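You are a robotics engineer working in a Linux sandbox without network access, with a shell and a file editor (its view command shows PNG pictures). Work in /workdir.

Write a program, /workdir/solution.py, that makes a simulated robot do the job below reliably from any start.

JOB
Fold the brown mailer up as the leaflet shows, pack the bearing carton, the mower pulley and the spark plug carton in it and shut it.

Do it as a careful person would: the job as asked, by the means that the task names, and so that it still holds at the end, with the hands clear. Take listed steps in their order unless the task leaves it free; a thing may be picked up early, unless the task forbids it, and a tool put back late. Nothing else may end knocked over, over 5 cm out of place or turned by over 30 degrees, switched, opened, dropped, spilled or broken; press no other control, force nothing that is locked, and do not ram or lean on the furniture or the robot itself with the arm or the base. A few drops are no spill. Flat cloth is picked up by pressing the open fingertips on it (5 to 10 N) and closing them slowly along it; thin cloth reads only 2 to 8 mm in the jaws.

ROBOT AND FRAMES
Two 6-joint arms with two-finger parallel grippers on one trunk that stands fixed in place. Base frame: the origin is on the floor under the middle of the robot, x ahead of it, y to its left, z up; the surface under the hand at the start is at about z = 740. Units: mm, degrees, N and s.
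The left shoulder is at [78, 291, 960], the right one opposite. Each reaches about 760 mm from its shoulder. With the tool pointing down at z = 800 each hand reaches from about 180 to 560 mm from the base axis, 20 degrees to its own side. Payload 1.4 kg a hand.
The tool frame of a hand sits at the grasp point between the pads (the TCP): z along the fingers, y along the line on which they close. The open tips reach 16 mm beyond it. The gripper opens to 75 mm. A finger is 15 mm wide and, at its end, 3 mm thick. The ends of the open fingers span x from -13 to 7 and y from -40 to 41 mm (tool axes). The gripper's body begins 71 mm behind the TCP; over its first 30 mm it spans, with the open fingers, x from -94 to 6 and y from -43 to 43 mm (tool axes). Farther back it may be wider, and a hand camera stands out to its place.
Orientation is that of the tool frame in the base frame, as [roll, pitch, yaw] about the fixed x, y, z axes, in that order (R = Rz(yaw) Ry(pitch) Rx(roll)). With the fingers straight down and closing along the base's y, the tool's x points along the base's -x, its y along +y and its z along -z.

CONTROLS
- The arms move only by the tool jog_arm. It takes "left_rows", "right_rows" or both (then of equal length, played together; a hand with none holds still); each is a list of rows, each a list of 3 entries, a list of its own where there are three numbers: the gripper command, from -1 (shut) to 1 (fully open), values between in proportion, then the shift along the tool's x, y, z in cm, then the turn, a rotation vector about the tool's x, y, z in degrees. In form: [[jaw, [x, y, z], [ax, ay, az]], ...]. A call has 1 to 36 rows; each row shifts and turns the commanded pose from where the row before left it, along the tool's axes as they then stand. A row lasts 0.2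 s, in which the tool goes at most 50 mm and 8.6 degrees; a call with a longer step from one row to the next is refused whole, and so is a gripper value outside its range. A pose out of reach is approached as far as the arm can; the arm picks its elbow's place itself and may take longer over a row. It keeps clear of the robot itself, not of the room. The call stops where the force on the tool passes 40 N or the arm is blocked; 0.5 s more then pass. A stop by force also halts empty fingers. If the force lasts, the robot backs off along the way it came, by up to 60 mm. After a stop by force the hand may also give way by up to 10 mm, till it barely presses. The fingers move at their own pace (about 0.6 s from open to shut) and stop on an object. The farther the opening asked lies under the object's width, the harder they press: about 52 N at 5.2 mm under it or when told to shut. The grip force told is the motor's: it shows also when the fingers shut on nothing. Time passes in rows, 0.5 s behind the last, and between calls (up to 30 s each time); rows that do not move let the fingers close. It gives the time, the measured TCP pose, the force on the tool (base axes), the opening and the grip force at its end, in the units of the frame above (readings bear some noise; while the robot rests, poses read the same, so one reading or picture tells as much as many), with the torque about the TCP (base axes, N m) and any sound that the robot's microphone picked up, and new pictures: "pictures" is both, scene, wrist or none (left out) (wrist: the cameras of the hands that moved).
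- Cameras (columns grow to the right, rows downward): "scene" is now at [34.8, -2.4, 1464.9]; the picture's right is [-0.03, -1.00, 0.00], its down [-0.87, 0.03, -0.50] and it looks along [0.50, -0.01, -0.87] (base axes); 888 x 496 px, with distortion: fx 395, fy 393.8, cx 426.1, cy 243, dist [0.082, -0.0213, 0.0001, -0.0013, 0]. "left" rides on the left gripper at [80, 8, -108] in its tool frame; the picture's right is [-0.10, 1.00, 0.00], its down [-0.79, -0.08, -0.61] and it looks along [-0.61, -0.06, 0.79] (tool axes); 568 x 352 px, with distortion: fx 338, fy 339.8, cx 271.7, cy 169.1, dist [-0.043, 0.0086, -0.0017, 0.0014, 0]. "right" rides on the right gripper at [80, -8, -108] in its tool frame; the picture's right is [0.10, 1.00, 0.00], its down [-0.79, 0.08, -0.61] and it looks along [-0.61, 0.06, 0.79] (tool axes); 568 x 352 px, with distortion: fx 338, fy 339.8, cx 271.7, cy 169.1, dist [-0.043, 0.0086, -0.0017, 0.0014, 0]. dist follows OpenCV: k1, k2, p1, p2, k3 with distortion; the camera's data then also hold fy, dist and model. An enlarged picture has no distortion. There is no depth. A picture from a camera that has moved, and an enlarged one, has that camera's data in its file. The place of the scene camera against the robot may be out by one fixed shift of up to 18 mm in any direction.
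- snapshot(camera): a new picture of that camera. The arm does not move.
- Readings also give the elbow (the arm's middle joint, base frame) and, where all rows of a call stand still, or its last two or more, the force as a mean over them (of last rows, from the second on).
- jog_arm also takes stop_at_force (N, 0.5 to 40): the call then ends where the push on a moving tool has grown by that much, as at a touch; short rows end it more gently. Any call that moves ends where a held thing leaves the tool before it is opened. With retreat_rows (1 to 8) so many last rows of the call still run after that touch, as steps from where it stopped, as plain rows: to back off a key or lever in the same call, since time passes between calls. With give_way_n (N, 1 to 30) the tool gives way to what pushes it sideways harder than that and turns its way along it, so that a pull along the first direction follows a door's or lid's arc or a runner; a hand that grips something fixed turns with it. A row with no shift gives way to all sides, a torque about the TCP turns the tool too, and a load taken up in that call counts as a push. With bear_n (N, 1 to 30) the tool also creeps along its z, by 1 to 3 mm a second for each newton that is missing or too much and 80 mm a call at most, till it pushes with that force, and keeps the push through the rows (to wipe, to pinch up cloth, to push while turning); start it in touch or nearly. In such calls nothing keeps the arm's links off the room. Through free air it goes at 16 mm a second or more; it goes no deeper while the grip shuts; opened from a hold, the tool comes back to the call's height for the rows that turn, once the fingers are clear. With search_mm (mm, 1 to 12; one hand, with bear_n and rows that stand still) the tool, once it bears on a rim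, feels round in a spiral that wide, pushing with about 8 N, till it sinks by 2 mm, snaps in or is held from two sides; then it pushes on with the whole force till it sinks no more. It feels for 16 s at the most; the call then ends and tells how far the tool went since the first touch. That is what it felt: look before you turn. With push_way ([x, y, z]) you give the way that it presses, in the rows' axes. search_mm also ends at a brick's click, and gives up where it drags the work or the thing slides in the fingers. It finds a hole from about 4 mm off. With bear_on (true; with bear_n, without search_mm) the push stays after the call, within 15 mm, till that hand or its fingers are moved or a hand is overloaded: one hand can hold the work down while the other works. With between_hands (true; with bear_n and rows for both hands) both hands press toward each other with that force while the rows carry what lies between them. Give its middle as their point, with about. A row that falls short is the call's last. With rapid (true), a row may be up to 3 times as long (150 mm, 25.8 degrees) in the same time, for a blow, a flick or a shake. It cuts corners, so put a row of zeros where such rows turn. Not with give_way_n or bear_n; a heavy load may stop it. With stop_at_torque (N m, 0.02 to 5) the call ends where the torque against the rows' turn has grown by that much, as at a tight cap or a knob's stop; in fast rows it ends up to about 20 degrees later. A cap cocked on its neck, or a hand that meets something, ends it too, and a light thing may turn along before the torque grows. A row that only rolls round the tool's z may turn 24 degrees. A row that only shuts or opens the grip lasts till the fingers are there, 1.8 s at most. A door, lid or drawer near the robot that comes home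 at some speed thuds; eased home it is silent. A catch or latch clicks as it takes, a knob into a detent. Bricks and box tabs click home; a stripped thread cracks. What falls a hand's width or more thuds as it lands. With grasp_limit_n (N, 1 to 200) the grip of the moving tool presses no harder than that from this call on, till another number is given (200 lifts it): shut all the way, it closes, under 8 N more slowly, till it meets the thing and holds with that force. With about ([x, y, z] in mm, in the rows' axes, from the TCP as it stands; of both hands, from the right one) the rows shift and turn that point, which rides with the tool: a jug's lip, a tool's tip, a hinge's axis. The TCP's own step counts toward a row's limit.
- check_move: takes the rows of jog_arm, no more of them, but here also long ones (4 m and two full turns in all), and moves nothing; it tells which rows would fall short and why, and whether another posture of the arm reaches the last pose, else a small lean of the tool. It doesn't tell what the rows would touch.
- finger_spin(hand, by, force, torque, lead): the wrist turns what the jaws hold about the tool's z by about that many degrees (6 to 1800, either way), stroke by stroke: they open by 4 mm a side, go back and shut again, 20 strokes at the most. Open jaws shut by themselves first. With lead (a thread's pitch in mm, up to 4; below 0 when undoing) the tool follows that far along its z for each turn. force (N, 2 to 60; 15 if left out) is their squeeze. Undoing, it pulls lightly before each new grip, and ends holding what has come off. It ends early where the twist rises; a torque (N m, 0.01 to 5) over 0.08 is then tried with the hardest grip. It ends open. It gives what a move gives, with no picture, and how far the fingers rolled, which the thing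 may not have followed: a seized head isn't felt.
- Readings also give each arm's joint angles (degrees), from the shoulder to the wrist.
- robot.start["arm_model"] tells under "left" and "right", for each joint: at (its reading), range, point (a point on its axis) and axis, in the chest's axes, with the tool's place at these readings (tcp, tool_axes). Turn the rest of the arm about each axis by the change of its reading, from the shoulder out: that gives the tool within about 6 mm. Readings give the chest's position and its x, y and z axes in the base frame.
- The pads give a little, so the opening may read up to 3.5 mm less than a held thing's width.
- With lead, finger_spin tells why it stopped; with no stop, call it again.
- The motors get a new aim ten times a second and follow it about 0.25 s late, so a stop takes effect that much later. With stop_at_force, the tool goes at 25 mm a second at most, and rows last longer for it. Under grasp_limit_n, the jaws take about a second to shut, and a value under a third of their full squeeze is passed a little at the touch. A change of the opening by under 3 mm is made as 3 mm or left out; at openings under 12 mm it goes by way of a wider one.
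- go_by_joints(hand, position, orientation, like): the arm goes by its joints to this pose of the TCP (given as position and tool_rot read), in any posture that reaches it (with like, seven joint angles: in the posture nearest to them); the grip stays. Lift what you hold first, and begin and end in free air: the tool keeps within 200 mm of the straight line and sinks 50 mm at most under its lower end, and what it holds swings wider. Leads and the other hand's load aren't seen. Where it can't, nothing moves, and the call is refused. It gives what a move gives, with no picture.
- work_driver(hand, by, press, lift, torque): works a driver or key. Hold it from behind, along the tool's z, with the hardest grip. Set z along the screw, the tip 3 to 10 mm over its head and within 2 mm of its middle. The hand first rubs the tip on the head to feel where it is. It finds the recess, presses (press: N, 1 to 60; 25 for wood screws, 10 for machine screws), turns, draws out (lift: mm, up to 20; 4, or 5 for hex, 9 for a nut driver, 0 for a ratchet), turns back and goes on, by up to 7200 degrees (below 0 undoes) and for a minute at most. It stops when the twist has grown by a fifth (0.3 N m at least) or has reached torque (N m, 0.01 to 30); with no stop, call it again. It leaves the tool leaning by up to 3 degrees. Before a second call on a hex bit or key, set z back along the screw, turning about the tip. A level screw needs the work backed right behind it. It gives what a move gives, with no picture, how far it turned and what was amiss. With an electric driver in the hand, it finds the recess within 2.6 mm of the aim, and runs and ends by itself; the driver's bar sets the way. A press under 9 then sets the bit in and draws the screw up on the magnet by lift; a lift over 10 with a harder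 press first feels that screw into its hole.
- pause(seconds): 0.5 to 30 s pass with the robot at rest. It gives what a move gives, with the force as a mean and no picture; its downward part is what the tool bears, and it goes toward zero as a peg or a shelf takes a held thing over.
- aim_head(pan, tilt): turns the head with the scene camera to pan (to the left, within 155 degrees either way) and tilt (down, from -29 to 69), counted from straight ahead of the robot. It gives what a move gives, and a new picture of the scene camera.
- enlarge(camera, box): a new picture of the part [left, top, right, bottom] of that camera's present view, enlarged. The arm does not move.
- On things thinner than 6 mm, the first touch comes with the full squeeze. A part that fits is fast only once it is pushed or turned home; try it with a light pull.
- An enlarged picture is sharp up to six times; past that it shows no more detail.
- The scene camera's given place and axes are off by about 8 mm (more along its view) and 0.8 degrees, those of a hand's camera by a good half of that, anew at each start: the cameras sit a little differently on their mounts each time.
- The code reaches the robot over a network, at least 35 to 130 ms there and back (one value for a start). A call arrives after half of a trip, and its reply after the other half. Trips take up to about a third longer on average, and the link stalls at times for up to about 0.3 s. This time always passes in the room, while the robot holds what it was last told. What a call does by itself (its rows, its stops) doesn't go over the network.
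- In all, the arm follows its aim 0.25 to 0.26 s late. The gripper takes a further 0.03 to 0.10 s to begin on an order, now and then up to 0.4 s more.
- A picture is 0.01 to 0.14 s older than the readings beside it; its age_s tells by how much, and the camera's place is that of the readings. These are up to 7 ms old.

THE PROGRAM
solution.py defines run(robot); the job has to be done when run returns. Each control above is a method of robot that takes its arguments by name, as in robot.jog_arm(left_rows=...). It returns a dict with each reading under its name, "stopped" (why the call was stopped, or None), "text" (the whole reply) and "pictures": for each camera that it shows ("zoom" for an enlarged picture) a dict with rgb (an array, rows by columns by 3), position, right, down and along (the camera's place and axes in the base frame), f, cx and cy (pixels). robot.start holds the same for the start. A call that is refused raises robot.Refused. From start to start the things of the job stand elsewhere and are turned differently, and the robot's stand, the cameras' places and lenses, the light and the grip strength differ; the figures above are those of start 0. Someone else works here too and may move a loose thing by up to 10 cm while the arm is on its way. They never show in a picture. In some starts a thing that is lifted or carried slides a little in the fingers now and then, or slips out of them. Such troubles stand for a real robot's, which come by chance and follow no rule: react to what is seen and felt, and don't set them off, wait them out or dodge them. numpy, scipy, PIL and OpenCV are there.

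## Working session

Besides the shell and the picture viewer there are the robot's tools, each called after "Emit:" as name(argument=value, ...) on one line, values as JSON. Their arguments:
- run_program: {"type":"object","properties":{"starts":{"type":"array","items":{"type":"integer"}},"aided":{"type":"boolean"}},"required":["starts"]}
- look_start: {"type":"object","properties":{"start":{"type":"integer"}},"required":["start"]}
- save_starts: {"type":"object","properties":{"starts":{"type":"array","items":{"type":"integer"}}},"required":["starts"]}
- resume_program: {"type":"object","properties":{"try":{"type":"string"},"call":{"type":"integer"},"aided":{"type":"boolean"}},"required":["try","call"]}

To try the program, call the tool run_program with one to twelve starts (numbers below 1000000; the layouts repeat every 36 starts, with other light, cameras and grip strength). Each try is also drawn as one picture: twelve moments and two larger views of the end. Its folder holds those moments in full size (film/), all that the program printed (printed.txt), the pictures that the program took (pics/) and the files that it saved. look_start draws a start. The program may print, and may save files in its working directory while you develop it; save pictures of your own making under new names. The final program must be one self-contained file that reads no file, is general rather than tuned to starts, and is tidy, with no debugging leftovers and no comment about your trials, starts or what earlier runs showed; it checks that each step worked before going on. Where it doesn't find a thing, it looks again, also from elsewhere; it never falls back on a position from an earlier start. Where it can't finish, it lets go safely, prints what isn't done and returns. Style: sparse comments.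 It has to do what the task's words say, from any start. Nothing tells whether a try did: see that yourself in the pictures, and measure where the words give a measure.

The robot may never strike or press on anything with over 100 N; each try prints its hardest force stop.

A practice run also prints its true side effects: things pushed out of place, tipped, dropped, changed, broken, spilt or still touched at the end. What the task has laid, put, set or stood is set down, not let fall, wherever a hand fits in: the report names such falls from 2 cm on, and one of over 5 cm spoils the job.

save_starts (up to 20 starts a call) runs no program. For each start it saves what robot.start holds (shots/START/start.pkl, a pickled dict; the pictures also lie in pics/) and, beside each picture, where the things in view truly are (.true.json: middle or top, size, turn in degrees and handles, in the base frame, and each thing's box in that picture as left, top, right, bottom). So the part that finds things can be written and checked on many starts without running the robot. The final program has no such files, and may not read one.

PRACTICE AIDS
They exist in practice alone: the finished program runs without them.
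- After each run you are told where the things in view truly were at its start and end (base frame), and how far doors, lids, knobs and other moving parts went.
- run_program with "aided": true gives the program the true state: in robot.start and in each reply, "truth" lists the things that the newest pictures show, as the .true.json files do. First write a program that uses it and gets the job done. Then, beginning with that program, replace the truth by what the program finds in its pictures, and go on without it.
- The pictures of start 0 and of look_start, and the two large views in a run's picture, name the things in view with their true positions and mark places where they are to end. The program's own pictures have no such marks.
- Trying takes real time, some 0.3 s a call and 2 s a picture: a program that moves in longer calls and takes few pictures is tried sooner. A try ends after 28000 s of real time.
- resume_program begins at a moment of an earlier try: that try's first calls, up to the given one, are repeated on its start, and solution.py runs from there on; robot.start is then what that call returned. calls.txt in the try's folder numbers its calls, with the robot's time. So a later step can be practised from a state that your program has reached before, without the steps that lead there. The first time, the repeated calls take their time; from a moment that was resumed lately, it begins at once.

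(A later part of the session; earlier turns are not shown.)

Emit:
run_program(starts=[90,108,109,110,112,113,114,115,117,118,120,121], aided=true)

```text
start 90: the program ran to its end; ended at 1086 s after 718 calls; force stops 0; side effects: none; picture: runs/085_start90/film.png
truly, at the start (base frame, mm): brown mailer middle [395.0, 31.0, 741.0], turned -106.0 degrees; bearing carton middle [647.0, 210.0, 748.0], turned -154.0 degrees; brown mailer inside top [399.0, 30.0, 743.0], turned -106.0 degrees; mower pulley middle [505.0, -436.0, 748.0], turned 0.0 degrees; spark plug carton middle [398.0, 374.0, 749.0], turned 93.0 degrees; brown mailer right front ear middle [264.0, -73.0, 741.0], turned to -0.0 degrees (shut 90.0, open 0.0); brown mailer right outer wall middle [357.0, -106.0, 741.0], turned to 0.0 degrees (shut 90.0, open 0.0); brown mailer right wall top middle [347.0, -142.0, 741.0], turned to 0.0 degrees (shut 90.0, open 0.0); brown mailer front wall middle [299.0, 57.0, 741.0], turned to 0.0 degrees (shut 90.0, open 0.0); brown mailer right inner wall middle [338.0, -177.0, 741.0], turned to 0.0 degrees (shut 90.0, open 0.0); brown mailer left front ear middle [336.0, 187.0, 741.0], turned to -0.0 degrees (shut 90.0, open 0.0); brown mailer left outer wall middle [433.0, 168.0, 741.0], turned to 0.0 degrees (shut 90.0, open 0.0); brown mailer right back ear middle [454.0, -126.0, 741.0], turned to 0.0 degrees (shut 90.0, open 0.0); brown mailer left wall top middle [443.0, 203.0, 741.0], turned to 0.0 degrees (shut 90.0, open 0.0); brown mailer back wall middle [492.0, 4.0, 741.0], turned to -0.0 degrees (shut 90.0, open 0.0); brown mailer left inner wall middle [453.0, 238.0, 741.0], turned to 0.0 degrees (shut 90.0, open 0.0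)
truly, at the end (base frame, mm): brown mailer middle [396.0, 10.0, 741.0], turned -81.0 degrees; bearing carton middle [389.0, 58.0, 751.0], turned 99.0 degrees; brown mailer left wall top middle [380.0, 114.0, 808.0], turned to 92.2 degrees (shut 90.0, open 0.0); brown mailer right wall top middle [413.0, -94.0, 808.0], turned to 91.1 degrees (shut 90.0, open 0.0); brown mailer right front ear middle [376.0, -99.0, 774.0], turned to 89.6 degrees (shut 90.0, open 0.0); brown mailer left outer wall middle [379.0, 117.0, 775.0], turned to 89.6 degrees (shut 90.0, open 0.0); brown mailer left front ear middle [343.0, 108.0, 774.0], turned to 89.6 degrees (shut 90.0, open 0.0); brown mailer right outer wall middle [413.0, -97.0, 775.0], turned to 89.6 degrees (shut 90.0, open 0.0); brown mailer left inner wall middle [380.0, 110.0, 775.0], turned to 87.2 degrees (shut 90.0, open 0.0); brown mailer right inner wall middle [412.0, -90.0, 775.0], turned to 88.3 degrees (shut 90.0, open 0.0); brown mailer left lid wing middle [382.0, 100.0, 782.0], turned to 103.2 degrees (shut 90.0, open 0.0); brown mailer right lid wing middle [410.0, -80.0, 782.0], turned to 103.1 degrees (shut 90.0, open 0.0); brown mailer lid middle [396.0, 10.0, 806.0], turned to 90.9 degrees (shut 90.0, open 0.0); brown mailer front wall middle [330.0, 0.0, 775.0], turned to 89.2 degrees (shut 90.0, open 0.0); brown mailer tuck flap middle [333.0, 0.0, 774.0], turned to 88.7 degrees (shut 90.0, open 0.0); brown mailer back wall middle [461.0, 21.0, 775.0], turned to 91.1 degrees (shut 90.0, open 0.0)
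truly, parts that move: brown mailer right front ear turns from 90 (shut) to 0 (open) degrees: -0 at the start, -35.1 to 150.8 on the way, 89.6 at the end; brown mailer right outer wall turns from 90 (shut) to 0 (open) degrees: 0 at the start, -3.8 to 90.4 on the way, 89.6 at the end; brown mailer right wall top turns from 90 (shut) to 0 (open) degrees: 0 at the start, -0.1 to 99.6 on the way, 91.1 at the end; brown mailer front wall turns from 90 (shut) to 0 (open) degrees: 0 at the start, 0 to 150.6 on the way, 89.2 at the end; brown mailer right inner wall turns from 90 (shut) to 0 (open) degrees: 0 at the start, 0 to 109 on the way, 88.3 at the end; brown mailer left front ear turns from 90 (shut) to 0 (open) degrees: -0 at the start, -31.9 to 150.5 on the way, 89.6 at the end; brown mailer left outer wall turns from 90 (shut) to 0 (open) degrees: 0 at the start, -2.7 to 90.4 on the way, 89.6 at the end; brown mailer right back ear turns from 90 (shut) to 0 (open) degrees: 0 at the start, -32.2 to 145 on the way, 89.6 at the end
DONE

start 108: the program ran to its end; ended at 1023 s after 693 calls; force stops 0; side effects: none; picture: runs/085_start108/film.png
truly, at the start (base frame, mm): brown mailer middle [388.0, -12.0, 741.0], turned -94.0 degrees; bearing carton middle [376.0, 309.0, 748.0], turned 115.0 degrees; brown mailer inside top [392.0, -12.0, 743.0], turned -94.0 degrees; mower pulley middle [463.0, -324.0, 748.0], turned 122.0 degrees; spark plug carton middle [600.0, 239.0, 749.0], turned 174.0 degrees; brown mailer right front ear middle [280.0, -140.0, 741.0], turned to -0.0 degrees (shut 90.0, open 0.0); brown mailer left front ear middle [298.0, 129.0, 741.0], turned to -0.0 degrees (shut 90.0, open 0.0); brown mailer right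 outer wall middle [378.0, -154.0, 741.0], turned to 0.0 degrees (shut 90.0, open 0.0); brown mailer right wall top middle [375.0, -190.0, 741.0], turned to 0.0 degrees (shut 90.0, open 0.0); brown mailer left outer wall middle [397.0, 130.0, 741.0], turned to 0.0 degrees (shut 90.0, open 0.0); brown mailer left wall top middle [400.0, 166.0, 741.0], turned to 0.0 degrees (shut 90.0, open 0.0); brown mailer right inner wall middle [373.0, -227.0, 741.0], turned to 0.0 degrees (shut 90.0, open 0.0); brown mailer left inner wall middle [403.0, 203.0, 741.0], turned to 0.0 degrees (shut 90.0, open 0.0); brown mailer front wall middle [288.0, -5.0, 741.0], turned to 0.0 degrees (shut 90.0, open 0.0); brown mailer right back ear middle [477.0, -154.0, 741.0], turned to 0.0 degrees (shut 90.0, open 0.0); brown mailer left back ear middle [495.0, 116.0, 741.0], turned to 0.0 degrees (shut 90.0, open 0.0)
truly, at the end (base frame, mm): brown mailer middle [415.0, -4.0, 741.0], turned -74.0 degrees; bearing carton middle [405.0, 37.0, 751.0], turned 105.0 degrees; mower pulley middle [425.0, -47.0, 751.0], turned -150.0 degrees; brown mailer left wall top middle [387.0, 97.0, 809.0], turned to 89.1 degrees (shut 90.0, open 0.0); brown mailer left outer wall middle [386.0, 100.0, 775.0], turned to 89.6 degrees (shut 90.0, open 0.0); brown mailer right wall top middle [444.0, -105.0, 809.0], turned to 89.0 degrees (shut 90.0, open 0.0); brown mailer left inner wall middle [388.0, 94.0, 776.0], turned to 90.3 degrees (shut 90.0, open 0.0); brown mailer right front ear middle [408.0, -115.0, 774.0], turned to 89.6 degrees (shut 90.0, open 0.0); brown mailer left front ear middle [351.0, 87.0, 774.0], turned to 89.6 degrees (shut 90.0, open 0.0); brown mailer left lid wing middle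 [391.0, 84.0, 782.0], turned to 103.2 degrees (shut 90.0, open 0.0); brown mailer right outer wall middle [445.0, -109.0, 775.0], turned to 89.6 degrees (shut 90.0, open 0.0); brown mailer right inner wall middle [443.0, -102.0, 776.0], turned to 90.4 degrees (shut 90.0, open 0.0); brown mailer right lid wing middle [440.0, -92.0, 782.0], turned to 102.7 degrees (shut 90.0, open 0.0); brown mailer front wall middle [351.0, -22.0, 775.0], turned to 89.2 degrees (shut 90.0, open 0.0); brown mailer tuck flap middle [354.0, -21.0, 774.0], turned to 88.7 degrees (shut 90.0, open 0.0); brown mailer lid middle [416.0, -4.0, 806.0], turned to 90.9 degrees (shut 90.0, open 0.0)
truly, parts that move: brown mailer right front ear turns from 90 (shut) to 0 (open) degrees: -0 at the start, -33.1 to 150.9 on the way, 89.6 at the end; brown mailer left front ear turns from 90 (shut) to 0 (open) degrees: -0 at the start, -34.2 to 151 on the way, 89.6 at the end; brown mailer right outer wall turns from 90 (shut) to 0 (open) degrees: 0 at the start, -2.2 to 90.4 on the way, 89.6 at the end; brown mailer right wall top turns from 90 (shut) to 0 (open) degrees: 0 at the start, -0.1 to 99.4 on the way, 89 at the end; brown mailer left outer wall turns from 90 (shut) to 0 (open) degrees: 0 at the start, -2.8 to 90.4 on the way, 89.6 at the end; brown mailer left wall top turns from 90 (shut) to 0 (open) degrees: 0 at the start, -0.4 to 99.7 on the way, 89.1 at the end; brown mailer right inner wall turns from 90 (shut) to 0 (open) degrees: 0 at the start, 0 to 108.8 on the way, 90.4 at the end; brown mailer left inner wall turns from 90 (shut) to 0 (open) degrees: 0 at the start, -0.3 to 108.6 on the way, 90.3 at the end
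DONE

start 109: the program ran to its end; ended at 1072 s after 707 calls; force stops 0; side effects: none; picture: runs/085_start109/film.png
truly, at the start (base frame, mm): brown mailer middle [429.0, 109.0, 741.0], turned 107.0 degrees; bearing carton middle [343.0, 512.0, 748.0], turned -20.0 degrees; brown mailer inside top [425.0, 108.0, 743.0], turned 107.0 degrees; mower pulley middle [234.0, -258.0, 748.0], turned 72.0 degrees; spark plug carton middle [298.0, 371.0, 749.0], turned 16.0 degrees; brown mailer lid middle [239.0, 50.0, 741.0], turned to -0.0 degrees (shut 90.0, open 0.0); brown mailer left lid wing middle [274.0, -67.0, 741.0], turned to 0.0 degrees (shut 90.0, open 0.0); brown mailer back wall middle [333.0, 79.0, 741.0], turned to -0.0 degrees (shut 90.0, open 0.0); brown mailer left back ear middle [374.0, -49.0, 741.0], turned to 0.0 degrees (shut 90.0, open 0.0); brown mailer tuck flap middle [149.0, 22.0, 741.0], turned to -0.0 degrees (shut 90.0, open 0.0); brown mailer right back ear middle [294.0, 208.0, 741.0], turned to 0.0 degrees (shut 90.0, open 0.0); brown mailer right inner wall middle [365.0, 314.0, 741.0], turned to 0.0 degrees (shut 90.0, open 0.0); brown mailer right wall top middle [376.0, 280.0, 741.0], turned to 0.0 degrees (shut 90.0, open 0.0); brown mailer right lid wing middle [202.0, 166.0, 741.0], turned to 0.0 degrees (shut 90.0, open 0.0); brown mailer right outer wall middle [387.0, 244.0, 741.0], turned to 0.0 degrees (shut 90.0, open 0.0); brown mailer left outer wall middle [471.0, -27.0, 741.0], turned to 0.0 degrees (shut 90.0, open 0.0)
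truly, at the end (base frame, mm): brown mailer middle [404.0, 5.0, 741.0], turned -76.0 degrees; bearing carton middle [396.0, 49.0, 751.0], turned -76.0 degrees; brown mailer left wall top middle [378.0, 107.0, 809.0], turned to 85.0 degrees (shut 90.0, open 0.0); brown mailer left outer wall middle [377.0, 110.0, 775.0], turned to 89.6 degrees (shut 90.0, open 0.0); brown mailer right wall top middle [430.0, -97.0, 808.0], turned to 91.2 degrees (shut 90.0, open 0.0); brown mailer left inner wall middle [379.0, 103.0, 776.0], turned to 94.4 degrees (shut 90.0, open 0.0); brown mailer left front ear middle [343.0, 98.0, 774.0], turned to 89.6 degrees (shut 90.0, open 0.0); brown mailer right front ear middle [394.0, -106.0, 774.0], turned to 89.6 degrees (shut 90.0, open 0.0); brown mailer left lid wing middle [382.0, 93.0, 782.0], turned to 103.2 degrees (shut 90.0, open 0.0); brown mailer right outer wall middle [431.0, -100.0, 775.0], turned to 89.6 degrees (shut 90.0, open 0.0); brown mailer right inner wall middle [429.0, -93.0, 775.0], turned to 88.2 degrees (shut 90.0, open 0.0); brown mailer right lid wing middle [427.0, -84.0, 782.0], turned to 102.7 degrees (shut 90.0, open 0.0); brown mailer lid middle [405.0, 5.0, 806.0], turned to 90.9 degrees (shut 90.0, open 0.0); brown mailer front wall middle [339.0, -11.0, 775.0], turned to 89.2 degrees (shut 90.0, open 0.0); brown mailer tuck flap middle [342.0, -11.0, 774.0], turned to 88.7 degrees (shut 90.0, open 0.0); brown mailer back wall middle [468.0, 21.0, 775.0], turned to 91.1 degrees (shut 90.0, open 0.0)
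truly, parts that move: brown mailer lid turns from 90 (shut) to 0 (open) degrees: -0 at the start, -5.9 to 90.9 on the way, 90.9 at the end; brown mailer left lid wing turns from 90 (shut) to 0 (open) degrees: 0 at the start, -9.9 to 172 on the way, 103.2 at the end; brown mailer back wall turns from 90 (shut) to 0 (open) degrees: -0 at the start, -1.8 to 150.5 on the way, 91.1 at the end; brown mailer left back ear turns from 90 (shut) to 0 (open) degrees: 0 at the start, -32 to 146.5 on the way, 90 at the end; brown mailer tuck flap turns from 90 (shut) to 0 (open) degrees: -0 at the start, -0.3 to 114.8 on the way, 88.7 at the end; brown mailer right back ear turns from 90 (shut) to 0 (open) degrees: 0 at the start, -32.7 to 146.6 on the way, 89.6 at the end; brown mailer right inner wall turns from 90 (shut) to 0 (open) degrees: 0 at the start, 0 to 109 on the way, 88.2 at the end; brown mailer right wall top turns from 90 (shut) to 0 (open) degrees: 0 at the start, -0.1 to 98.7 on the way, 91.2 at the end
DONE

start 110: the program ran to its end; ended at 1035 s after 672 calls; force stops 0; side effects: none; picture: runs/085_start110/film.png
truly, at the start (base frame, mm): brown mailer middle [371.0, -79.0, 741.0], turned -80.0 degrees; bearing carton middle [492.0, 233.0, 748.0], turned -120.0 degrees; brown mailer inside top [375.0, -79.0, 743.0], turned -80.0 degrees; mower pulley middle [397.0, -492.0, 748.0], turned -57.0 degrees; spark plug carton middle [383.0, 245.0, 749.0], turned 13.0 degrees; brown mailer left wall top middle [341.0, 97.0, 741.0], turned to 0.0 degrees (shut 90.0, open 0.0); brown mailer left outer wall middle [347.0, 61.0, 741.0], turned to 0.0 degrees (shut 90.0, open 0.0); brown mailer left inner wall middle [335.0, 133.0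, 741.0], turned to 0.0 degrees (shut 90.0, open 0.0); brown mailer right outer wall middle [396.0, -219.0, 741.0], turned to 0.0 degrees (shut 90.0, open 0.0); brown mailer left front ear middle [251.0, 37.0, 741.0], turned to -0.0 degrees (shut 90.0, open 0.0); brown mailer right front ear middle [297.0, -229.0, 741.0], turned to -0.0 degrees (shut 90.0, open 0.0); brown mailer right wall top middle [402.0, -256.0, 741.0], turned to 0.0 degrees (shut 90.0, open 0.0); brown mailer front wall middle [273.0, -96.0, 741.0], turned to 0.0 degrees (shut 90.0, open 0.0); brown mailer left back ear middle [446.0, 70.0, 741.0], turned to 0.0 degrees (shut 90.0, open 0.0); brown mailer right back ear middle [492.0, -195.0, 741.0], turned to 0.0 degrees (shut 90.0, open 0.0); brown mailer right inner wall middle [408.0, -291.0, 741.0], turned to 0.0 degrees (shut 90.0, open 0.0)
truly, at the end (base frame, mm): brown mailer middle [412.0, 5.0, 741.0], turned -77.0 degrees; bearing carton middle [405.0, 50.0, 751.0], turned -168.0 degrees; brown mailer left wall top middle [389.0, 107.0, 808.0], turned to 93.3 degrees (shut 90.0, open 0.0); brown mailer left outer wall middle [388.0, 111.0, 775.0], turned to 89.6 degrees (shut 90.0, open 0.0); brown mailer right wall top middle [434.0, -98.0, 809.0], turned to 89.6 degrees (shut 90.0, open 0.0); brown mailer right front ear middle [398.0, -106.0, 774.0], turned to 89.6 degrees (shut 90.0, open 0.0); brown mailer left front ear middle [353.0, 99.0, 774.0], turned to 89.6 degrees (shut 90.0, open 0.0); brown mailer left inner wall middle [390.0, 104.0, 775.0], turned to 86.1 degrees (shut 90.0, open 0.0); brown mailer left lid wing middle [392.0, 94.0, 782.0], turned to 103.2 degrees (shut 90.0, open 0.0); brown mailer right outer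 wall middle [435.0, -101.0, 775.0], turned to 89.6 degrees (shut 90.0, open 0.0); brown mailer right inner wall middle [433.0, -94.0, 776.0], turned to 89.7 degrees (shut 90.0, open 0.0); brown mailer right lid wing middle [431.0, -85.0, 782.0], turned to 103.1 degrees (shut 90.0, open 0.0); brown mailer front wall middle [346.0, -10.0, 775.0], turned to 89.2 degrees (shut 90.0, open 0.0); brown mailer lid middle [412.0, 5.0, 806.0], turned to 90.9 degrees (shut 90.0, open 0.0); brown mailer tuck flap middle [349.0, -9.0, 774.0], turned to 88.7 degrees (shut 90.0, open 0.0); brown mailer back wall middle [476.0, 19.0, 775.0], turned to 91.1 degrees (shut 90.0, open 0.0)
truly, parts that move: brown mailer left wall top turns from 90 (shut) to 0 (open) degrees: 0 at the start, -0.1 to 99.8 on the way, 93.3 at the end; brown mailer left outer wall turns from 90 (shut) to 0 (open) degrees: 0 at the start, -3.3 to 90.4 on the way, 89.6 at the end; brown mailer left inner wall turns from 90 (shut) to 0 (open) degrees: 0 at the start, 0 to 110.2 on the way, 86.1 at the end; brown mailer right outer wall turns from 90 (shut) to 0 (open) degrees: 0 at the start, -4.2 to 90.4 on the way, 89.6 at the end; brown mailer left front ear turns from 90 (shut) to 0 (open) degrees: -0 at the start, -32.4 to 151.2 on the way, 89.6 at the end; brown mailer right front ear turns from 90 (shut) to 0 (open) degrees: -0 at the start, -34.8 to 150.5 on the way, 89.6 at the end; brown mailer right wall top turns from 90 (shut) to 0 (open) degrees: 0 at the start, -0.1 to 99.3 on the way, 89.6 at the end; brown mailer front wall turns from 90 (shut) to 0 (open) degrees: 0 at the start, -1.2 to 150.6 on the way, 89.2 at the end
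DONE

start 112: the program ran to its end; ended at 1001 s after 667 calls; force stops 0; side effects: none; picture: runs/085_start112/film.png
truly, at the start (base frame, mm): brown mailer middle [380.0, 22.0, 741.0], turned -113.0 degrees; bearing carton middle [474.0, 450.0, 748.0], turned 149.0 degrees; brown mailer inside top [384.0, 21.0, 743.0], turned -113.0 degrees; mower pulley middle [439.0, -238.0, 748.0], turned -97.0 degrees; spark plug carton middle [417.0, 341.0, 749.0], turned 128.0 degrees; brown mailer left front ear middle [342.0, 185.0, 741.0], turned to -0.0 degrees (shut 90.0, open 0.0); brown mailer left outer wall middle [436.0, 153.0, 741.0], turned to 0.0 degrees (shut 90.0, open 0.0); brown mailer left wall top middle [450.0, 187.0, 741.0], turned to 0.0 degrees (shut 90.0, open 0.0); brown mailer left inner wall middle [465.0, 220.0, 741.0], turned to 0.0 degrees (shut 90.0, open 0.0); brown mailer front wall middle [289.0, 61.0, 741.0], turned to 0.0 degrees (shut 90.0, open 0.0); brown mailer left back ear middle [524.0, 108.0, 741.0], turned to 0.0 degrees (shut 90.0, open 0.0); brown mailer back wall middle [473.0, -17.0, 741.0], turned to -0.0 degrees (shut 90.0, open 0.0); brown mailer right inner wall middle [296.0, -176.0, 741.0], turned to 0.0 degrees (shut 90.0, open 0.0); brown mailer right front ear middle [237.0, -63.0, 741.0], turned to -0.0 degrees (shut 90.0, open 0.0); brown mailer right back ear middle [419.0, -141.0, 741.0], turned to 0.0 degrees (shut 90.0, open 0.0); brown mailer right wall top middle [310.0, -142.0, 741.0], turned to 0.0 degrees (shut 90.0, open 0.0)
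truly, at the end (base frame, mm): brown mailer middle [413.0, 0.0, 741.0], turned -76.0 degrees; bearing carton middle [403.0, 41.0, 751.0], turned 105.0 degrees; brown mailer left wall top middle [387.0, 101.0, 809.0], turned to 86.5 degrees (shut 90.0, open 0.0); brown mailer left outer wall middle [386.0, 105.0, 775.0], turned to 89.6 degrees (shut 90.0, open 0.0); brown mailer left inner wall middle [388.0, 98.0, 776.0], turned to 92.9 degrees (shut 90.0, open 0.0); brown mailer left front ear middle [351.0, 92.0, 774.0], turned to 89.6 degrees (shut 90.0, open 0.0); brown mailer left lid wing middle [390.0, 88.0, 782.0], turned to 103.2 degrees (shut 90.0, open 0.0); brown mailer right wall top middle [439.0, -102.0, 808.0], turned to 93.4 degrees (shut 90.0, open 0.0); brown mailer right front ear middle [403.0, -111.0, 774.0], turned to 89.6 degrees (shut 90.0, open 0.0); brown mailer right outer wall middle [440.0, -106.0, 775.0], turned to 89.6 degrees (shut 90.0, open 0.0); brown mailer right inner wall middle [438.0, -99.0, 775.0], turned to 86.0 degrees (shut 90.0, open 0.0); brown mailer right lid wing middle [435.0, -89.0, 782.0], turned to 103.1 degrees (shut 90.0, open 0.0); brown mailer lid middle [413.0, 0.0, 806.0], turned to 90.9 degrees (shut 90.0, open 0.0); brown mailer front wall middle [348.0, -17.0, 775.0], turned to 89.2 degrees (shut 90.0, open 0.0); brown mailer tuck flap middle [351.0, -16.0, 774.0], turned to 88.7 degrees (shut 90.0, open 0.0); brown mailer back wall middle [477.0, 16.0, 775.0], turned to 91.1 degrees (shut 90.0, open 0.0)
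truly, parts that move: brown mailer left front ear turns from 90 (shut) to 0 (open) degrees: -0 at the start, -33 to 150.6 on the way, 89.6 at the end; brown mailer left outer wall turns from 90 (shut) to 0 (open) degrees: 0 at the start, -0.2 to 90.4 on the way, 89.6 at the end; brown mailer left wall top turns from 90 (shut) to 0 (open) degrees: 0 at the start, -0.1 to 99.6 on the way, 86.5 at the end; brown mailer left inner wall turns from 90 (shut) to 0 (open) degrees: 0 at the start, 0 to 109.3 on the way, 92.9 at the end; brown mailer front wall turns from 90 (shut) to 0 (open) degrees: 0 at the start, -2.6 to 150.6 on the way, 89.2 at the end; brown mailer left back ear turns from 90 (shut) to 0 (open) degrees: 0 at the start, -31.9 to 147.3 on the way, 89.6 at the end; brown mailer back wall turns from 90 (shut) to 0 (open) degrees: -0 at the start, -1.8 to 150.4 on the way, 91.1 at the end; brown mailer right inner wall turns from 90 (shut) to 0 (open) degrees: 0 at the start, 0 to 107 on the way, 86 at the end
DONE

start 113: the program ran to its end; ended at 1064 s after 690 calls; force stops 0; side effects: none; picture: runs/085_start113/film.png
truly, at the start (base frame, mm): brown mailer middle [304.0, -58.0, 741.0], turned -114.0 degrees; bearing carton middle [290.0, 401.0, 748.0], turned 100.0 degrees; brown mailer inside top [308.0, -60.0, 743.0], turned -114.0 degrees; mower pulley middle [356.0, -369.0, 748.0], turned -23.0 degrees; spark plug carton middle [357.0, 273.0, 749.0], turned -131.0 degrees; brown mailer left inner wall middle [392.0, 138.0, 741.0], turned to 0.0 degrees (shut 90.0, open 0.0); brown mailer back wall middle [396.0, -99.0, 741.0], turned to -0.0 degrees (shut 90.0, open 0.0); brown mailer left wall top middle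 [377.0, 105.0, 741.0], turned to 0.0 degrees (shut 90.0, open 0.0); brown mailer left front ear middle [269.0, 105.0, 741.0], turned to -0.0 degrees (shut 90.0, open 0.0); brown mailer left outer wall middle [362.0, 71.0, 741.0], turned to 0.0 degrees (shut 90.0, open 0.0); brown mailer right outer wall middle [246.0, -188.0, 741.0], turned to 0.0 degrees (shut 90.0, open 0.0); brown mailer front wall middle [213.0, -18.0, 741.0], turned to 0.0 degrees (shut 90.0, open 0.0); brown mailer right back ear middle [339.0, -222.0, 741.0], turned to 0.0 degrees (shut 90.0, open 0.0); brown mailer right wall top middle [231.0, -222.0, 741.0], turned to 0.0 degrees (shut 90.0, open 0.0); brown mailer left back ear middle [449.0, 25.0, 741.0], turned to 0.0 degrees (shut 90.0, open 0.0); brown mailer lid middle [485.0, -139.0, 741.0], turned to -0.0 degrees (shut 90.0, open 0.0)
truly, at the end (base frame, mm): brown mailer middle [401.0, 24.0, 741.0], turned -78.0 degrees; bearing carton middle [395.0, 65.0, 751.0], turned 12.0 degrees; brown mailer left wall top middle [379.0, 127.0, 808.0], turned to 93.2 degrees (shut 90.0, open 0.0); brown mailer left outer wall middle [378.0, 130.0, 775.0], turned to 89.6 degrees (shut 90.0, open 0.0); brown mailer right wall top middle [424.0, -79.0, 809.0], turned to 89.9 degrees (shut 90.0, open 0.0); brown mailer left front ear middle [343.0, 119.0, 774.0], turned to 89.6 degrees (shut 90.0, open 0.0); brown mailer left inner wall middle [379.0, 123.0, 775.0], turned to 86.2 degrees (shut 90.0, open 0.0); brown mailer right front ear middle [388.0, -87.0, 774.0], turned to 89.6 degrees (shut 90.0, open 0.0); brown mailer left lid wing middle [382.0, 113.0, 782.0], turned to 103.2 degrees (shut 90.0, open 0.0); brown mailer right outer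 wall middle [425.0, -82.0, 775.0], turned to 89.6 degrees (shut 90.0, open 0.0); brown mailer right inner wall middle [423.0, -75.0, 776.0], turned to 89.5 degrees (shut 90.0, open 0.0); brown mailer right lid wing middle [421.0, -65.0, 782.0], turned to 102.8 degrees (shut 90.0, open 0.0); brown mailer lid middle [402.0, 24.0, 806.0], turned to 90.9 degrees (shut 90.0, open 0.0); brown mailer front wall middle [336.0, 9.0, 775.0], turned to 89.2 degrees (shut 90.0, open 0.0); brown mailer tuck flap middle [339.0, 10.0, 774.0], turned to 88.7 degrees (shut 90.0, open 0.0); brown mailer back wall middle [466.0, 38.0, 775.0], turned to 91.1 degrees (shut 90.0, open 0.0)
truly, parts that move: brown mailer left inner wall turns from 90 (shut) to 0 (open) degrees: 0 at the start, 0 to 105.4 on the way, 86.2 at the end; brown mailer back wall turns from 90 (shut) to 0 (open) degrees: -0 at the start, -0.1 to 127.1 on the way, 91.1 at the end; brown mailer left wall top turns from 90 (shut) to 0 (open) degrees: 0 at the start, -0.1 to 99.7 on the way, 93.2 at the end; brown mailer left front ear turns from 90 (shut) to 0 (open) degrees: -0 at the start, -32.2 to 151 on the way, 89.6 at the end; brown mailer left outer wall turns from 90 (shut) to 0 (open) degrees: 0 at the start, -2.5 to 90.4 on the way, 89.6 at the end; brown mailer right outer wall turns from 90 (shut) to 0 (open) degrees: 0 at the start, -2.3 to 90.4 on the way, 89.6 at the end; brown mailer front wall turns from 90 (shut) to 0 (open) degrees: 0 at the start, -0.9 to 150.5 on the way, 89.2 at the end; brown mailer right back ear turns from 90 (shut) to 0 (open) degrees: 0 at the start, -32.1 to 143.7 on the way, 89.6 at the end
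DONE

start 114: the program ran to its end; ended at 1099 s after 717 calls; force stops 0; side effects: none; picture: runs/085_start114/film.png
truly, at the start (base frame, mm): brown mailer middle [278.0, -77.0, 741.0], turned -84.0 degrees; bearing carton middle [355.0, 356.0, 748.0], turned 123.0 degrees; brown mailer inside top [282.0, -76.0, 743.0], turned -84.0 degrees; mower pulley middle [202.0, -427.0, 748.0], turned -24.0 degrees; spark plug carton middle [456.0, 193.0, 749.0], turned -27.0 degrees; brown mailer right back ear middle [389.0, -202.0, 741.0], turned to 0.0 degrees (shut 90.0, open 0.0); brown mailer right outer wall middle [292.0, -218.0, 741.0], turned to 0.0 degrees (shut 90.0, open 0.0); brown mailer right wall top middle [295.0, -255.0, 741.0], turned to 0.0 degrees (shut 90.0, open 0.0); brown mailer right inner wall middle [299.0, -291.0, 741.0], turned to 0.0 degrees (shut 90.0, open 0.0); brown mailer right lid wing middle [488.0, -179.0, 741.0], turned to 0.0 degrees (shut 90.0, open 0.0); brown mailer back wall middle [378.0, -67.0, 741.0], turned to -0.0 degrees (shut 90.0, open 0.0); brown mailer right front ear middle [193.0, -221.0, 741.0], turned to -0.0 degrees (shut 90.0, open 0.0); brown mailer lid middle [475.0, -58.0, 741.0], turned to -0.0 degrees (shut 90.0, open 0.0); brown mailer front wall middle [179.0, -86.0, 741.0], turned to 0.0 degrees (shut 90.0, open 0.0); brown mailer tuck flap middle [570.0, -49.0, 741.0], turned to -0.0 degrees (shut 90.0, open 0.0); brown mailer left back ear middle [363.0, 67.0, 741.0], turned to 0.0 degrees (shut 90.0, open 0.0)
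truly, at the end (base frame, mm): brown mailer middle [415.0, 7.0, 741.0], turned -73.0 degrees; bearing carton middle [406.0, 49.0, 751.0], turned 107.0 degrees; mower pulley middle [429.0, -32.0, 751.0], turned 93.0 degrees; brown mailer left wall top middle [385.0, 108.0, 809.0], turned to 89.3 degrees (shut 90.0, open 0.0); brown mailer left outer wall middle [384.0, 111.0, 775.0], turned to 89.6 degrees (shut 90.0, open 0.0); brown mailer left inner wall middle [386.0, 104.0, 776.0], turned to 90.1 degrees (shut 90.0, open 0.0); brown mailer left front ear middle [349.0, 97.0, 774.0], turned to 89.6 degrees (shut 90.0, open 0.0); brown mailer left lid wing middle [388.0, 95.0, 782.0], turned to 103.2 degrees (shut 90.0, open 0.0); brown mailer right wall top middle [445.0, -93.0, 809.0], turned to 89.1 degrees (shut 90.0, open 0.0); brown mailer right front ear middle [410.0, -104.0, 774.0], turned to 89.6 degrees (shut 90.0, open 0.0); brown mailer right outer wall middle [446.0, -97.0, 775.0], turned to 89.6 degrees (shut 90.0, open 0.0); brown mailer right inner wall middle [444.0, -90.0, 776.0], turned to 90.3 degrees (shut 90.0, open 0.0); brown mailer right lid wing middle [441.0, -80.0, 782.0], turned to 103.1 degrees (shut 90.0, open 0.0); brown mailer lid middle [415.0, 7.0, 806.0], turned to 90.9 degrees (shut 90.0, open 0.0); brown mailer front wall middle [351.0, -12.0, 775.0], turned to 89.2 degrees (shut 90.0, open 0.0); brown mailer tuck flap middle [354.0, -11.0, 774.0], turned to 88.7 degrees (shut 90.0, open 0.0)
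truly, parts that move: brown mailer right back ear turns from 90 (shut) to 0 (open) degrees: 0 at the start, -32.1 to 143.3 on the way, 90.1 at the end; brown mailer right outer wall turns from 90 (shut) to 0 (open) degrees: 0 at the start, 0 to 90.4 on the way, 89.6 at the end; brown mailer right wall top turns from 90 (shut) to 0 (open) degrees: 0 at the start, -0.1 to 99.1 on the way, 89.1 at the end; brown mailer right inner wall turns from 90 (shut) to 0 (open) degrees: 0 at the start, 0 to 110.3 on the way, 90.3 at the end; brown mailer right lid wing turns from 90 (shut) to 0 (open) degrees: 0 at the start, -3.2 to 172 on the way, 103.1 at the end; brown mailer back wall turns from 90 (shut) to 0 (open) degrees: -0 at the start, -0 to 127.9 on the way, 91.1 at the end; brown mailer right front ear turns from 90 (shut) to 0 (open) degrees: -0 at the start, -34.6 to 151.2 on the way, 89.6 at the end; brown mailer lid turns from 90 (shut) to 0 (open) degrees: -0 at the start, -5 to 90.9 on the way, 90.9 at the end
DONE

start 115: the program ran to its end; ended at 998 s after 670 calls; force stops 0; side effects: none; picture: runs/085_start115/film.png
truly, at the start (base frame, mm): brown mailer middle [367.0, -46.0, 741.0], turned -90.0 degrees; bearing carton middle [418.0, 270.0, 748.0], turned 34.0 degrees; brown mailer inside top [371.0, -46.0, 743.0], turned -90.0 degrees; mower pulley middle [452.0, -342.0, 748.0], turned -23.0 degrees; spark plug carton middle [492.0, 403.0, 749.0], turned -170.0 degrees; brown mailer left inner wall middle [368.0, 169.0, 741.0], turned to 0.0 degrees (shut 90.0, open 0.0); brown mailer left wall top middle [368.0, 133.0, 741.0], turned to 0.0 degrees (shut 90.0, open 0.0); brown mailer left outer wall middle [368.0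, 96.0, 741.0], turned to 0.0 degrees (shut 90.0, open 0.0); brown mailer left front ear middle [269.0, 90.0, 741.0], turned to -0.0 degrees (shut 90.0, open 0.0); brown mailer left back ear middle [467.0, 89.0, 741.0], turned to 0.0 degrees (shut 90.0, open 0.0); brown mailer front wall middle [268.0, -45.0, 741.0], turned to 0.0 degrees (shut 90.0, open 0.0); brown mailer right front ear middle [268.0, -180.0, 741.0], turned to -0.0 degrees (shut 90.0, open 0.0); brown mailer right outer wall middle [367.0, -188.0, 741.0], turned to 0.0 degrees (shut 90.0, open 0.0); brown mailer right wall top middle [366.0, -225.0, 741.0], turned to 0.0 degrees (shut 90.0, open 0.0); brown mailer left lid wing middle [568.0, 75.0, 741.0], turned to 0.0 degrees (shut 90.0, open 0.0); brown mailer back wall middle [467.0, -46.0, 741.0], turned to -0.0 degrees (shut 90.0, open 0.0)
truly, at the end (base frame, mm): brown mailer middle [405.0, 14.0, 741.0], turned -73.0 degrees; bearing carton middle [393.0, 56.0, 751.0], turned 18.0 degrees; brown mailer left wall top middle [374.0, 115.0, 809.0], turned to 86.4 degrees (shut 90.0, open 0.0); brown mailer left outer wall middle [373.0, 118.0, 775.0], turned to 89.6 degrees (shut 90.0, open 0.0); brown mailer left inner wall middle [375.0, 111.0, 776.0], turned to 92.9 degrees (shut 90.0, open 0.0); brown mailer left front ear middle [338.0, 104.0, 774.0], turned to 89.6 degrees (shut 90.0, open 0.0); brown mailer left lid wing middle [378.0, 101.0, 782.0], turned to 103.2 degrees (shut 90.0, open 0.0); brown mailer right wall top middle [436.0, -87.0, 809.0], turned to 89.1 degrees (shut 90.0, open 0.0); brown mailer right front ear middle [400.0, -97.0, 774.0], turned to 89.6 degrees (shut 90.0, open 0.0); brown mailer right outer wall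 middle [437.0, -90.0, 775.0], turned to 89.6 degrees (shut 90.0, open 0.0); brown mailer right inner wall middle [434.0, -83.0, 776.0], turned to 90.2 degrees (shut 90.0, open 0.0); brown mailer right lid wing middle [431.0, -73.0, 782.0], turned to 102.7 degrees (shut 90.0, open 0.0); brown mailer lid middle [405.0, 14.0, 806.0], turned to 90.9 degrees (shut 90.0, open 0.0); brown mailer front wall middle [341.0, -6.0, 775.0], turned to 89.2 degrees (shut 90.0, open 0.0); brown mailer tuck flap middle [344.0, -5.0, 774.0], turned to 88.7 degrees (shut 90.0, open 0.0); brown mailer back wall middle [468.0, 33.0, 775.0], turned to 91.1 degrees (shut 90.0, open 0.0)
truly, parts that move: brown mailer left inner wall turns from 90 (shut) to 0 (open) degrees: 0 at the start, 0 to 110.6 on the way, 92.9 at the end; brown mailer left wall top turns from 90 (shut) to 0 (open) degrees: 0 at the start, -0.1 to 99.8 on the way, 86.4 at the end; brown mailer left outer wall turns from 90 (shut) to 0 (open) degrees: 0 at the start, -1.7 to 90.4 on the way, 89.6 at the end; brown mailer left front ear turns from 90 (shut) to 0 (open) degrees: -0 at the start, -32.9 to 151 on the way, 89.6 at the end; brown mailer left back ear turns from 90 (shut) to 0 (open) degrees: 0 at the start, -32.3 to 147.2 on the way, 89.6 at the end; brown mailer front wall turns from 90 (shut) to 0 (open) degrees: 0 at the start, -1.4 to 150.5 on the way, 89.2 at the end; brown mailer right front ear turns from 90 (shut) to 0 (open) degrees: -0 at the start, -33.6 to 151.3 on the way, 89.6 at the end; brown mailer right outer wall turns from 90 (shut) to 0 (open) degrees: 0 at the start, -0.9 to 90.4 on the way, 89.6 at the end
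DONE

start 117: the program ran to its end; ended at 1152 s after 732 calls; force stops 0; side effects: none; picture: runs/085_start117/film.png
truly, at the start (base frame, mm): brown mailer middle [414.0, -40.0, 741.0], turned -116.0 degrees; bearing carton middle [575.0, 208.0, 748.0], turned -22.0 degrees; brown mailer inside top [418.0, -42.0, 743.0], turned -116.0 degrees; mower pulley middle [473.0, -323.0, 748.0], turned -135.0 degrees; spark plug carton middle [521.0, 380.0, 749.0], turned -83.0 degrees; brown mailer right outer wall middle [353.0, -168.0, 741.0], turned to 0.0 degrees (shut 90.0, open 0.0); brown mailer right wall top middle [337.0, -201.0, 741.0], turned to 0.0 degrees (shut 90.0, open 0.0); brown mailer right inner wall middle [321.0, -234.0, 741.0], turned to 0.0 degrees (shut 90.0, open 0.0); brown mailer right back ear middle [445.0, -204.0, 741.0], turned to 0.0 degrees (shut 90.0, open 0.0); brown mailer right front ear middle [267.0, -119.0, 741.0], turned to -0.0 degrees (shut 90.0, open 0.0); brown mailer left front ear middle [383.0, 124.0, 741.0], turned to -0.0 degrees (shut 90.0, open 0.0); brown mailer back wall middle [504.0, -83.0, 741.0], turned to -0.0 degrees (shut 90.0, open 0.0); brown mailer front wall middle [324.0, 3.0, 741.0], turned to 0.0 degrees (shut 90.0, open 0.0); brown mailer right lid wing middle [541.0, -236.0, 741.0], turned to 0.0 degrees (shut 90.0, open 0.0); brown mailer left outer wall middle [475.0, 88.0, 741.0], turned to 0.0 degrees (shut 90.0, open 0.0); brown mailer left wall top middle [491.0, 121.0, 741.0], turned to 0.0 degrees (shut 90.0, open 0.0)
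truly, at the end (base frame, mm): brown mailer middle [410.0, -5.0, 741.0], turned -81.0 degrees; bearing carton middle [404.0, 38.0, 751.0], turned -79.0 degrees; brown mailer left wall top middle [393.0, 99.0, 809.0], turned to 85.0 degrees (shut 90.0, open 0.0); brown mailer left outer wall middle [392.0, 102.0, 775.0], turned to 89.6 degrees (shut 90.0, open 0.0); brown mailer left inner wall middle [394.0, 95.0, 776.0], turned to 94.3 degrees (shut 90.0, open 0.0); brown mailer left front ear middle [357.0, 93.0, 774.0], turned to 89.6 degrees (shut 90.0, open 0.0); brown mailer left lid wing middle [395.0, 85.0, 782.0], turned to 103.2 degrees (shut 90.0, open 0.0); brown mailer right wall top middle [426.0, -109.0, 808.0], turned to 91.0 degrees (shut 90.0, open 0.0); brown mailer right front ear middle [390.0, -115.0, 774.0], turned to 89.6 degrees (shut 90.0, open 0.0); brown mailer right outer wall middle [427.0, -112.0, 775.0], turned to 89.6 degrees (shut 90.0, open 0.0); brown mailer right inner wall middle [426.0, -105.0, 775.0], turned to 88.4 degrees (shut 90.0, open 0.0); brown mailer right lid wing middle [424.0, -95.0, 782.0], turned to 102.8 degrees (shut 90.0, open 0.0); brown mailer lid middle [410.0, -5.0, 806.0], turned to 90.9 degrees (shut 90.0, open 0.0); brown mailer front wall middle [344.0, -16.0, 775.0], turned to 89.2 degrees (shut 90.0, open 0.0); brown mailer tuck flap middle [347.0, -15.0, 774.0], turned to 88.7 degrees (shut 90.0, open 0.0); brown mailer back wall middle [475.0, 5.0, 775.0], turned to 91.1 degrees (shut 90.0, open 0.0)
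truly, parts that move: brown mailer right outer wall turns from 90 (shut) to 0 (open) degrees: 0 at the start, -2.3 to 90.4 on the way, 89.6 at the end; brown mailer right wall top turns from 90 (shut) to 0 (open) degrees: 0 at the start, -0.1 to 99.6 on the way, 91 at the end; brown mailer right inner wall turns from 90 (shut) to 0 (open) degrees: 0 at the start, 0 to 110.6 on the way, 88.4 at the end; brown mailer right back ear turns from 90 (shut) to 0 (open) degrees: 0 at the start, -33 to 144 on the way, 89.6 at the end; brown mailer right front ear turns from 90 (shut) to 0 (open) degrees: -0 at the start, -33.4 to 151.1 on the way, 89.6 at the end; brown mailer left front ear turns from 90 (shut) to 0 (open) degrees: -0 at the start, -33.7 to 150.8 on the way, 89.6 at the end; brown mailer back wall turns from 90 (shut) to 0 (open) degrees: -0 at the start, -1.5 to 150.5 on the way, 91.1 at the end; brown mailer front wall turns from 90 (shut) to 0 (open) degrees: 0 at the start, -2.4 to 150.5 on the way, 89.2 at the end
DONE

start 118: the program ran to its end; ended at 1159 s after 785 calls; force stops 0; side effects: none; picture: runs/085_start118/film.png
truly, at the start (base frame, mm): brown mailer middle [404.0, 58.0, 741.0], turned -77.0 degrees; bearing carton middle [528.0, 290.0, 748.0], turned -109.0 degrees; brown mailer inside top [408.0, 59.0, 743.0], turned -77.0 degrees; mower pulley middle [612.0, -262.0, 748.0], turned 143.0 degrees; spark plug carton middle [437.0, 425.0, 749.0], turned -170.0 degrees; brown mailer right front ear middle [337.0, -96.0, 741.0], turned to -0.0 degrees (shut 90.0, open 0.0); brown mailer front wall middle [307.0, 36.0, 741.0], turned to 0.0 degrees (shut 90.0, open 0.0); brown mailer right outer wall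 middle [435.0, -81.0, 741.0], turned to 0.0 degrees (shut 90.0, open 0.0); brown mailer right wall top middle [443.0, -117.0, 741.0], turned to 0.0 degrees (shut 90.0, open 0.0); brown mailer right inner wall middle [451.0, -152.0, 741.0], turned to 0.0 degrees (shut 90.0, open 0.0); brown mailer left front ear middle [278.0, 168.0, 741.0], turned to -0.0 degrees (shut 90.0, open 0.0); brown mailer right back ear middle [530.0, -52.0, 741.0], turned to 0.0 degrees (shut 90.0, open 0.0); brown mailer back wall middle [502.0, 80.0, 741.0], turned to -0.0 degrees (shut 90.0, open 0.0); brown mailer left outer wall middle [373.0, 196.0, 741.0], turned to 0.0 degrees (shut 90.0, open 0.0); brown mailer left inner wall middle [357.0, 268.0, 741.0], turned to 0.0 degrees (shut 90.0, open 0.0); brown mailer left wall top middle [365.0, 232.0, 741.0], turned to 0.0 degrees (shut 90.0, open 0.0)
truly, at the end (base frame, mm): brown mailer middle [410.0, 8.0, 741.0], turned -74.0 degrees; bearing carton middle [401.0, 49.0, 751.0], turned -164.0 degrees; brown mailer left wall top middle [381.0, 109.0, 808.0], turned to 93.1 degrees (shut 90.0, open 0.0); brown mailer left outer wall middle [380.0, 112.0, 775.0], turned to 89.6 degrees (shut 90.0, open 0.0); brown mailer right wall top middle [440.0, -93.0, 809.0], turned to 88.7 degrees (shut 90.0, open 0.0); brown mailer right front ear middle [405.0, -104.0, 774.0], turned to 89.6 degrees (shut 90.0, open 0.0); brown mailer left inner wall middle [382.0, 105.0, 775.0], turned to 86.3 degrees (shut 90.0, open 0.0); brown mailer left front ear middle [345.0, 98.0, 774.0], turned to 89.6 degrees (shut 90.0, open 0.0); brown mailer left lid wing middle [385.0, 95.0, 782.0], turned to 103.2 degrees (shut 90.0, open 0.0); brown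 mailer right outer wall middle [441.0, -96.0, 775.0], turned to 89.6 degrees (shut 90.0, open 0.0); brown mailer right inner wall middle [439.0, -90.0, 776.0], turned to 90.7 degrees (shut 90.0, open 0.0); brown mailer right lid wing middle [436.0, -80.0, 782.0], turned to 103.1 degrees (shut 90.0, open 0.0); brown mailer front wall middle [346.0, -11.0, 775.0], turned to 89.2 degrees (shut 90.0, open 0.0); brown mailer tuck flap middle [349.0, -10.0, 774.0], turned to 88.7 degrees (shut 90.0, open 0.0); brown mailer lid middle [411.0, 8.0, 806.0], turned to 90.9 degrees (shut 90.0, open 0.0); brown mailer back wall middle [474.0, 26.0, 775.0], turned to 91.1 degrees (shut 90.0, open 0.0)
truly, parts that move: brown mailer right front ear turns from 90 (shut) to 0 (open) degrees: -0 at the start, -36.2 to 151 on the way, 89.6 at the end; brown mailer front wall turns from 90 (shut) to 0 (open) degrees: 0 at the start, -0.7 to 150.5 on the way, 89.2 at the end; brown mailer right outer wall turns from 90 (shut) to 0 (open) degrees: 0 at the start, -2.3 to 90.4 on the way, 89.6 at the end; brown mailer right wall top turns from 90 (shut) to 0 (open) degrees: 0 at the start, -0.3 to 99.6 on the way, 88.7 at the end; brown mailer right inner wall turns from 90 (shut) to 0 (open) degrees: 0 at the start, -0.1 to 109.8 on the way, 90.7 at the end; brown mailer left front ear turns from 90 (shut) to 0 (open) degrees: -0 at the start, -31.2 to 150.6 on the way, 89.6 at the end; brown mailer right back ear turns from 90 (shut) to 0 (open) degrees: 0 at the start, -32.1 to 144.3 on the way, 90 at the end; brown mailer back wall turns from 90 (shut) to 0 (open) degrees: -0 at the start, -0.3 to 150.6 on the way, 91.1 at the end
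DONE

start 120: the program ran to its end; ended at 180 s after 136 calls; force stops 0; side effects: none; picture: runs/085_start120/film.png
truly, at the start (base frame, mm): brown mailer middle [451.0, -38.0, 741.0], turned -122.0 degrees; bearing carton middle [418.0, 362.0, 748.0], turned -17.0 degrees; brown mailer inside top [454.0, -40.0, 743.0], turned -122.0 degrees; mower pulley middle [528.0, -384.0, 748.0], turned -104.0 degrees; spark plug carton middle [711.0, 186.0, 749.0], turned 78.0 degrees; brown mailer left front ear middle [438.0, 129.0, 741.0], turned to -0.0 degrees (shut 90.0, open 0.0); brown mailer front wall middle [366.0, 15.0, 741.0], turned to 0.0 degrees (shut 90.0, open 0.0); brown mailer right front ear middle [296.0, -101.0, 741.0], turned to -0.0 degrees (shut 90.0, open 0.0); brown mailer left outer wall middle [526.0, 83.0, 741.0], turned to 0.0 degrees (shut 90.0, open 0.0); brown mailer left wall top middle [545.0, 114.0, 741.0], turned to 0.0 degrees (shut 90.0, open 0.0); brown mailer left inner wall middle [564.0, 145.0, 741.0], turned to 0.0 degrees (shut 90.0, open 0.0); brown mailer right wall top middle [357.0, -190.0, 741.0], turned to 0.0 degrees (shut 90.0, open 0.0); brown mailer right outer wall middle [376.0, -159.0, 741.0], turned to 0.0 degrees (shut 90.0, open 0.0); brown mailer right inner wall middle [338.0, -221.0, 741.0], turned to 0.0 degrees (shut 90.0, open 0.0); brown mailer left back ear middle [606.0, 25.0, 741.0], turned to 0.0 degrees (shut 90.0, open 0.0); brown mailer right back ear middle [464.0, -205.0, 741.0], turned to 0.0 degrees (shut 90.0, open 0.0)
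truly, at the end (base frame, mm): brown mailer middle [372.0, -3.0, 742.0], turned -94.0 degrees; bearing carton middle [418.0, 465.0, 748.0], turned -2.0 degrees; brown mailer inside top [376.0, -3.0, 743.0], turned -94.0 degrees; mower pulley middle [524.0, -481.0, 748.0], turned -115.0 degrees; spark plug carton middle [564.0, 466.0, 749.0], turned 106.0 degrees; brown mailer left inner wall middle [389.0, 211.0, 742.0], turned to 0.1 degrees (shut 90.0, open 0.0); brown mailer left wall top middle [386.0, 175.0, 742.0], turned to -0.0 degrees (shut 90.0, open 0.0); brown mailer right inner wall middle [356.0, -218.0, 742.0], turned to 0.0 degrees (shut 90.0, open 0.0); brown mailer right wall top middle [359.0, -181.0, 742.0], turned to -0.0 degrees (shut 90.0, open 0.0); brown mailer left outer wall middle [383.0, 139.0, 742.0], turned to 0.0 degrees (shut 90.0, open 0.0); brown mailer right outer wall middle [362.0, -145.0, 742.0], turned to 0.0 degrees (shut 90.0, open 0.0); brown mailer right back ear middle [461.0, -145.0, 742.0], turned to 0.0 degrees (shut 90.0, open 0.0); brown mailer left front ear middle [284.0, 139.0, 742.0], turned to 0.0 degrees (shut 90.0, open 0.0); brown mailer left back ear middle [481.0, 124.0, 742.0], turned to 0.0 degrees (shut 90.0, open 0.0); brown mailer right front ear middle [264.0, -130.0, 742.0], turned to 0.0 degrees (shut 90.0, open 0.0); brown mailer right lid wing middle [562.0, -140.0, 742.0], turned to 0.0 degrees (shut 90.0, open 0.0)
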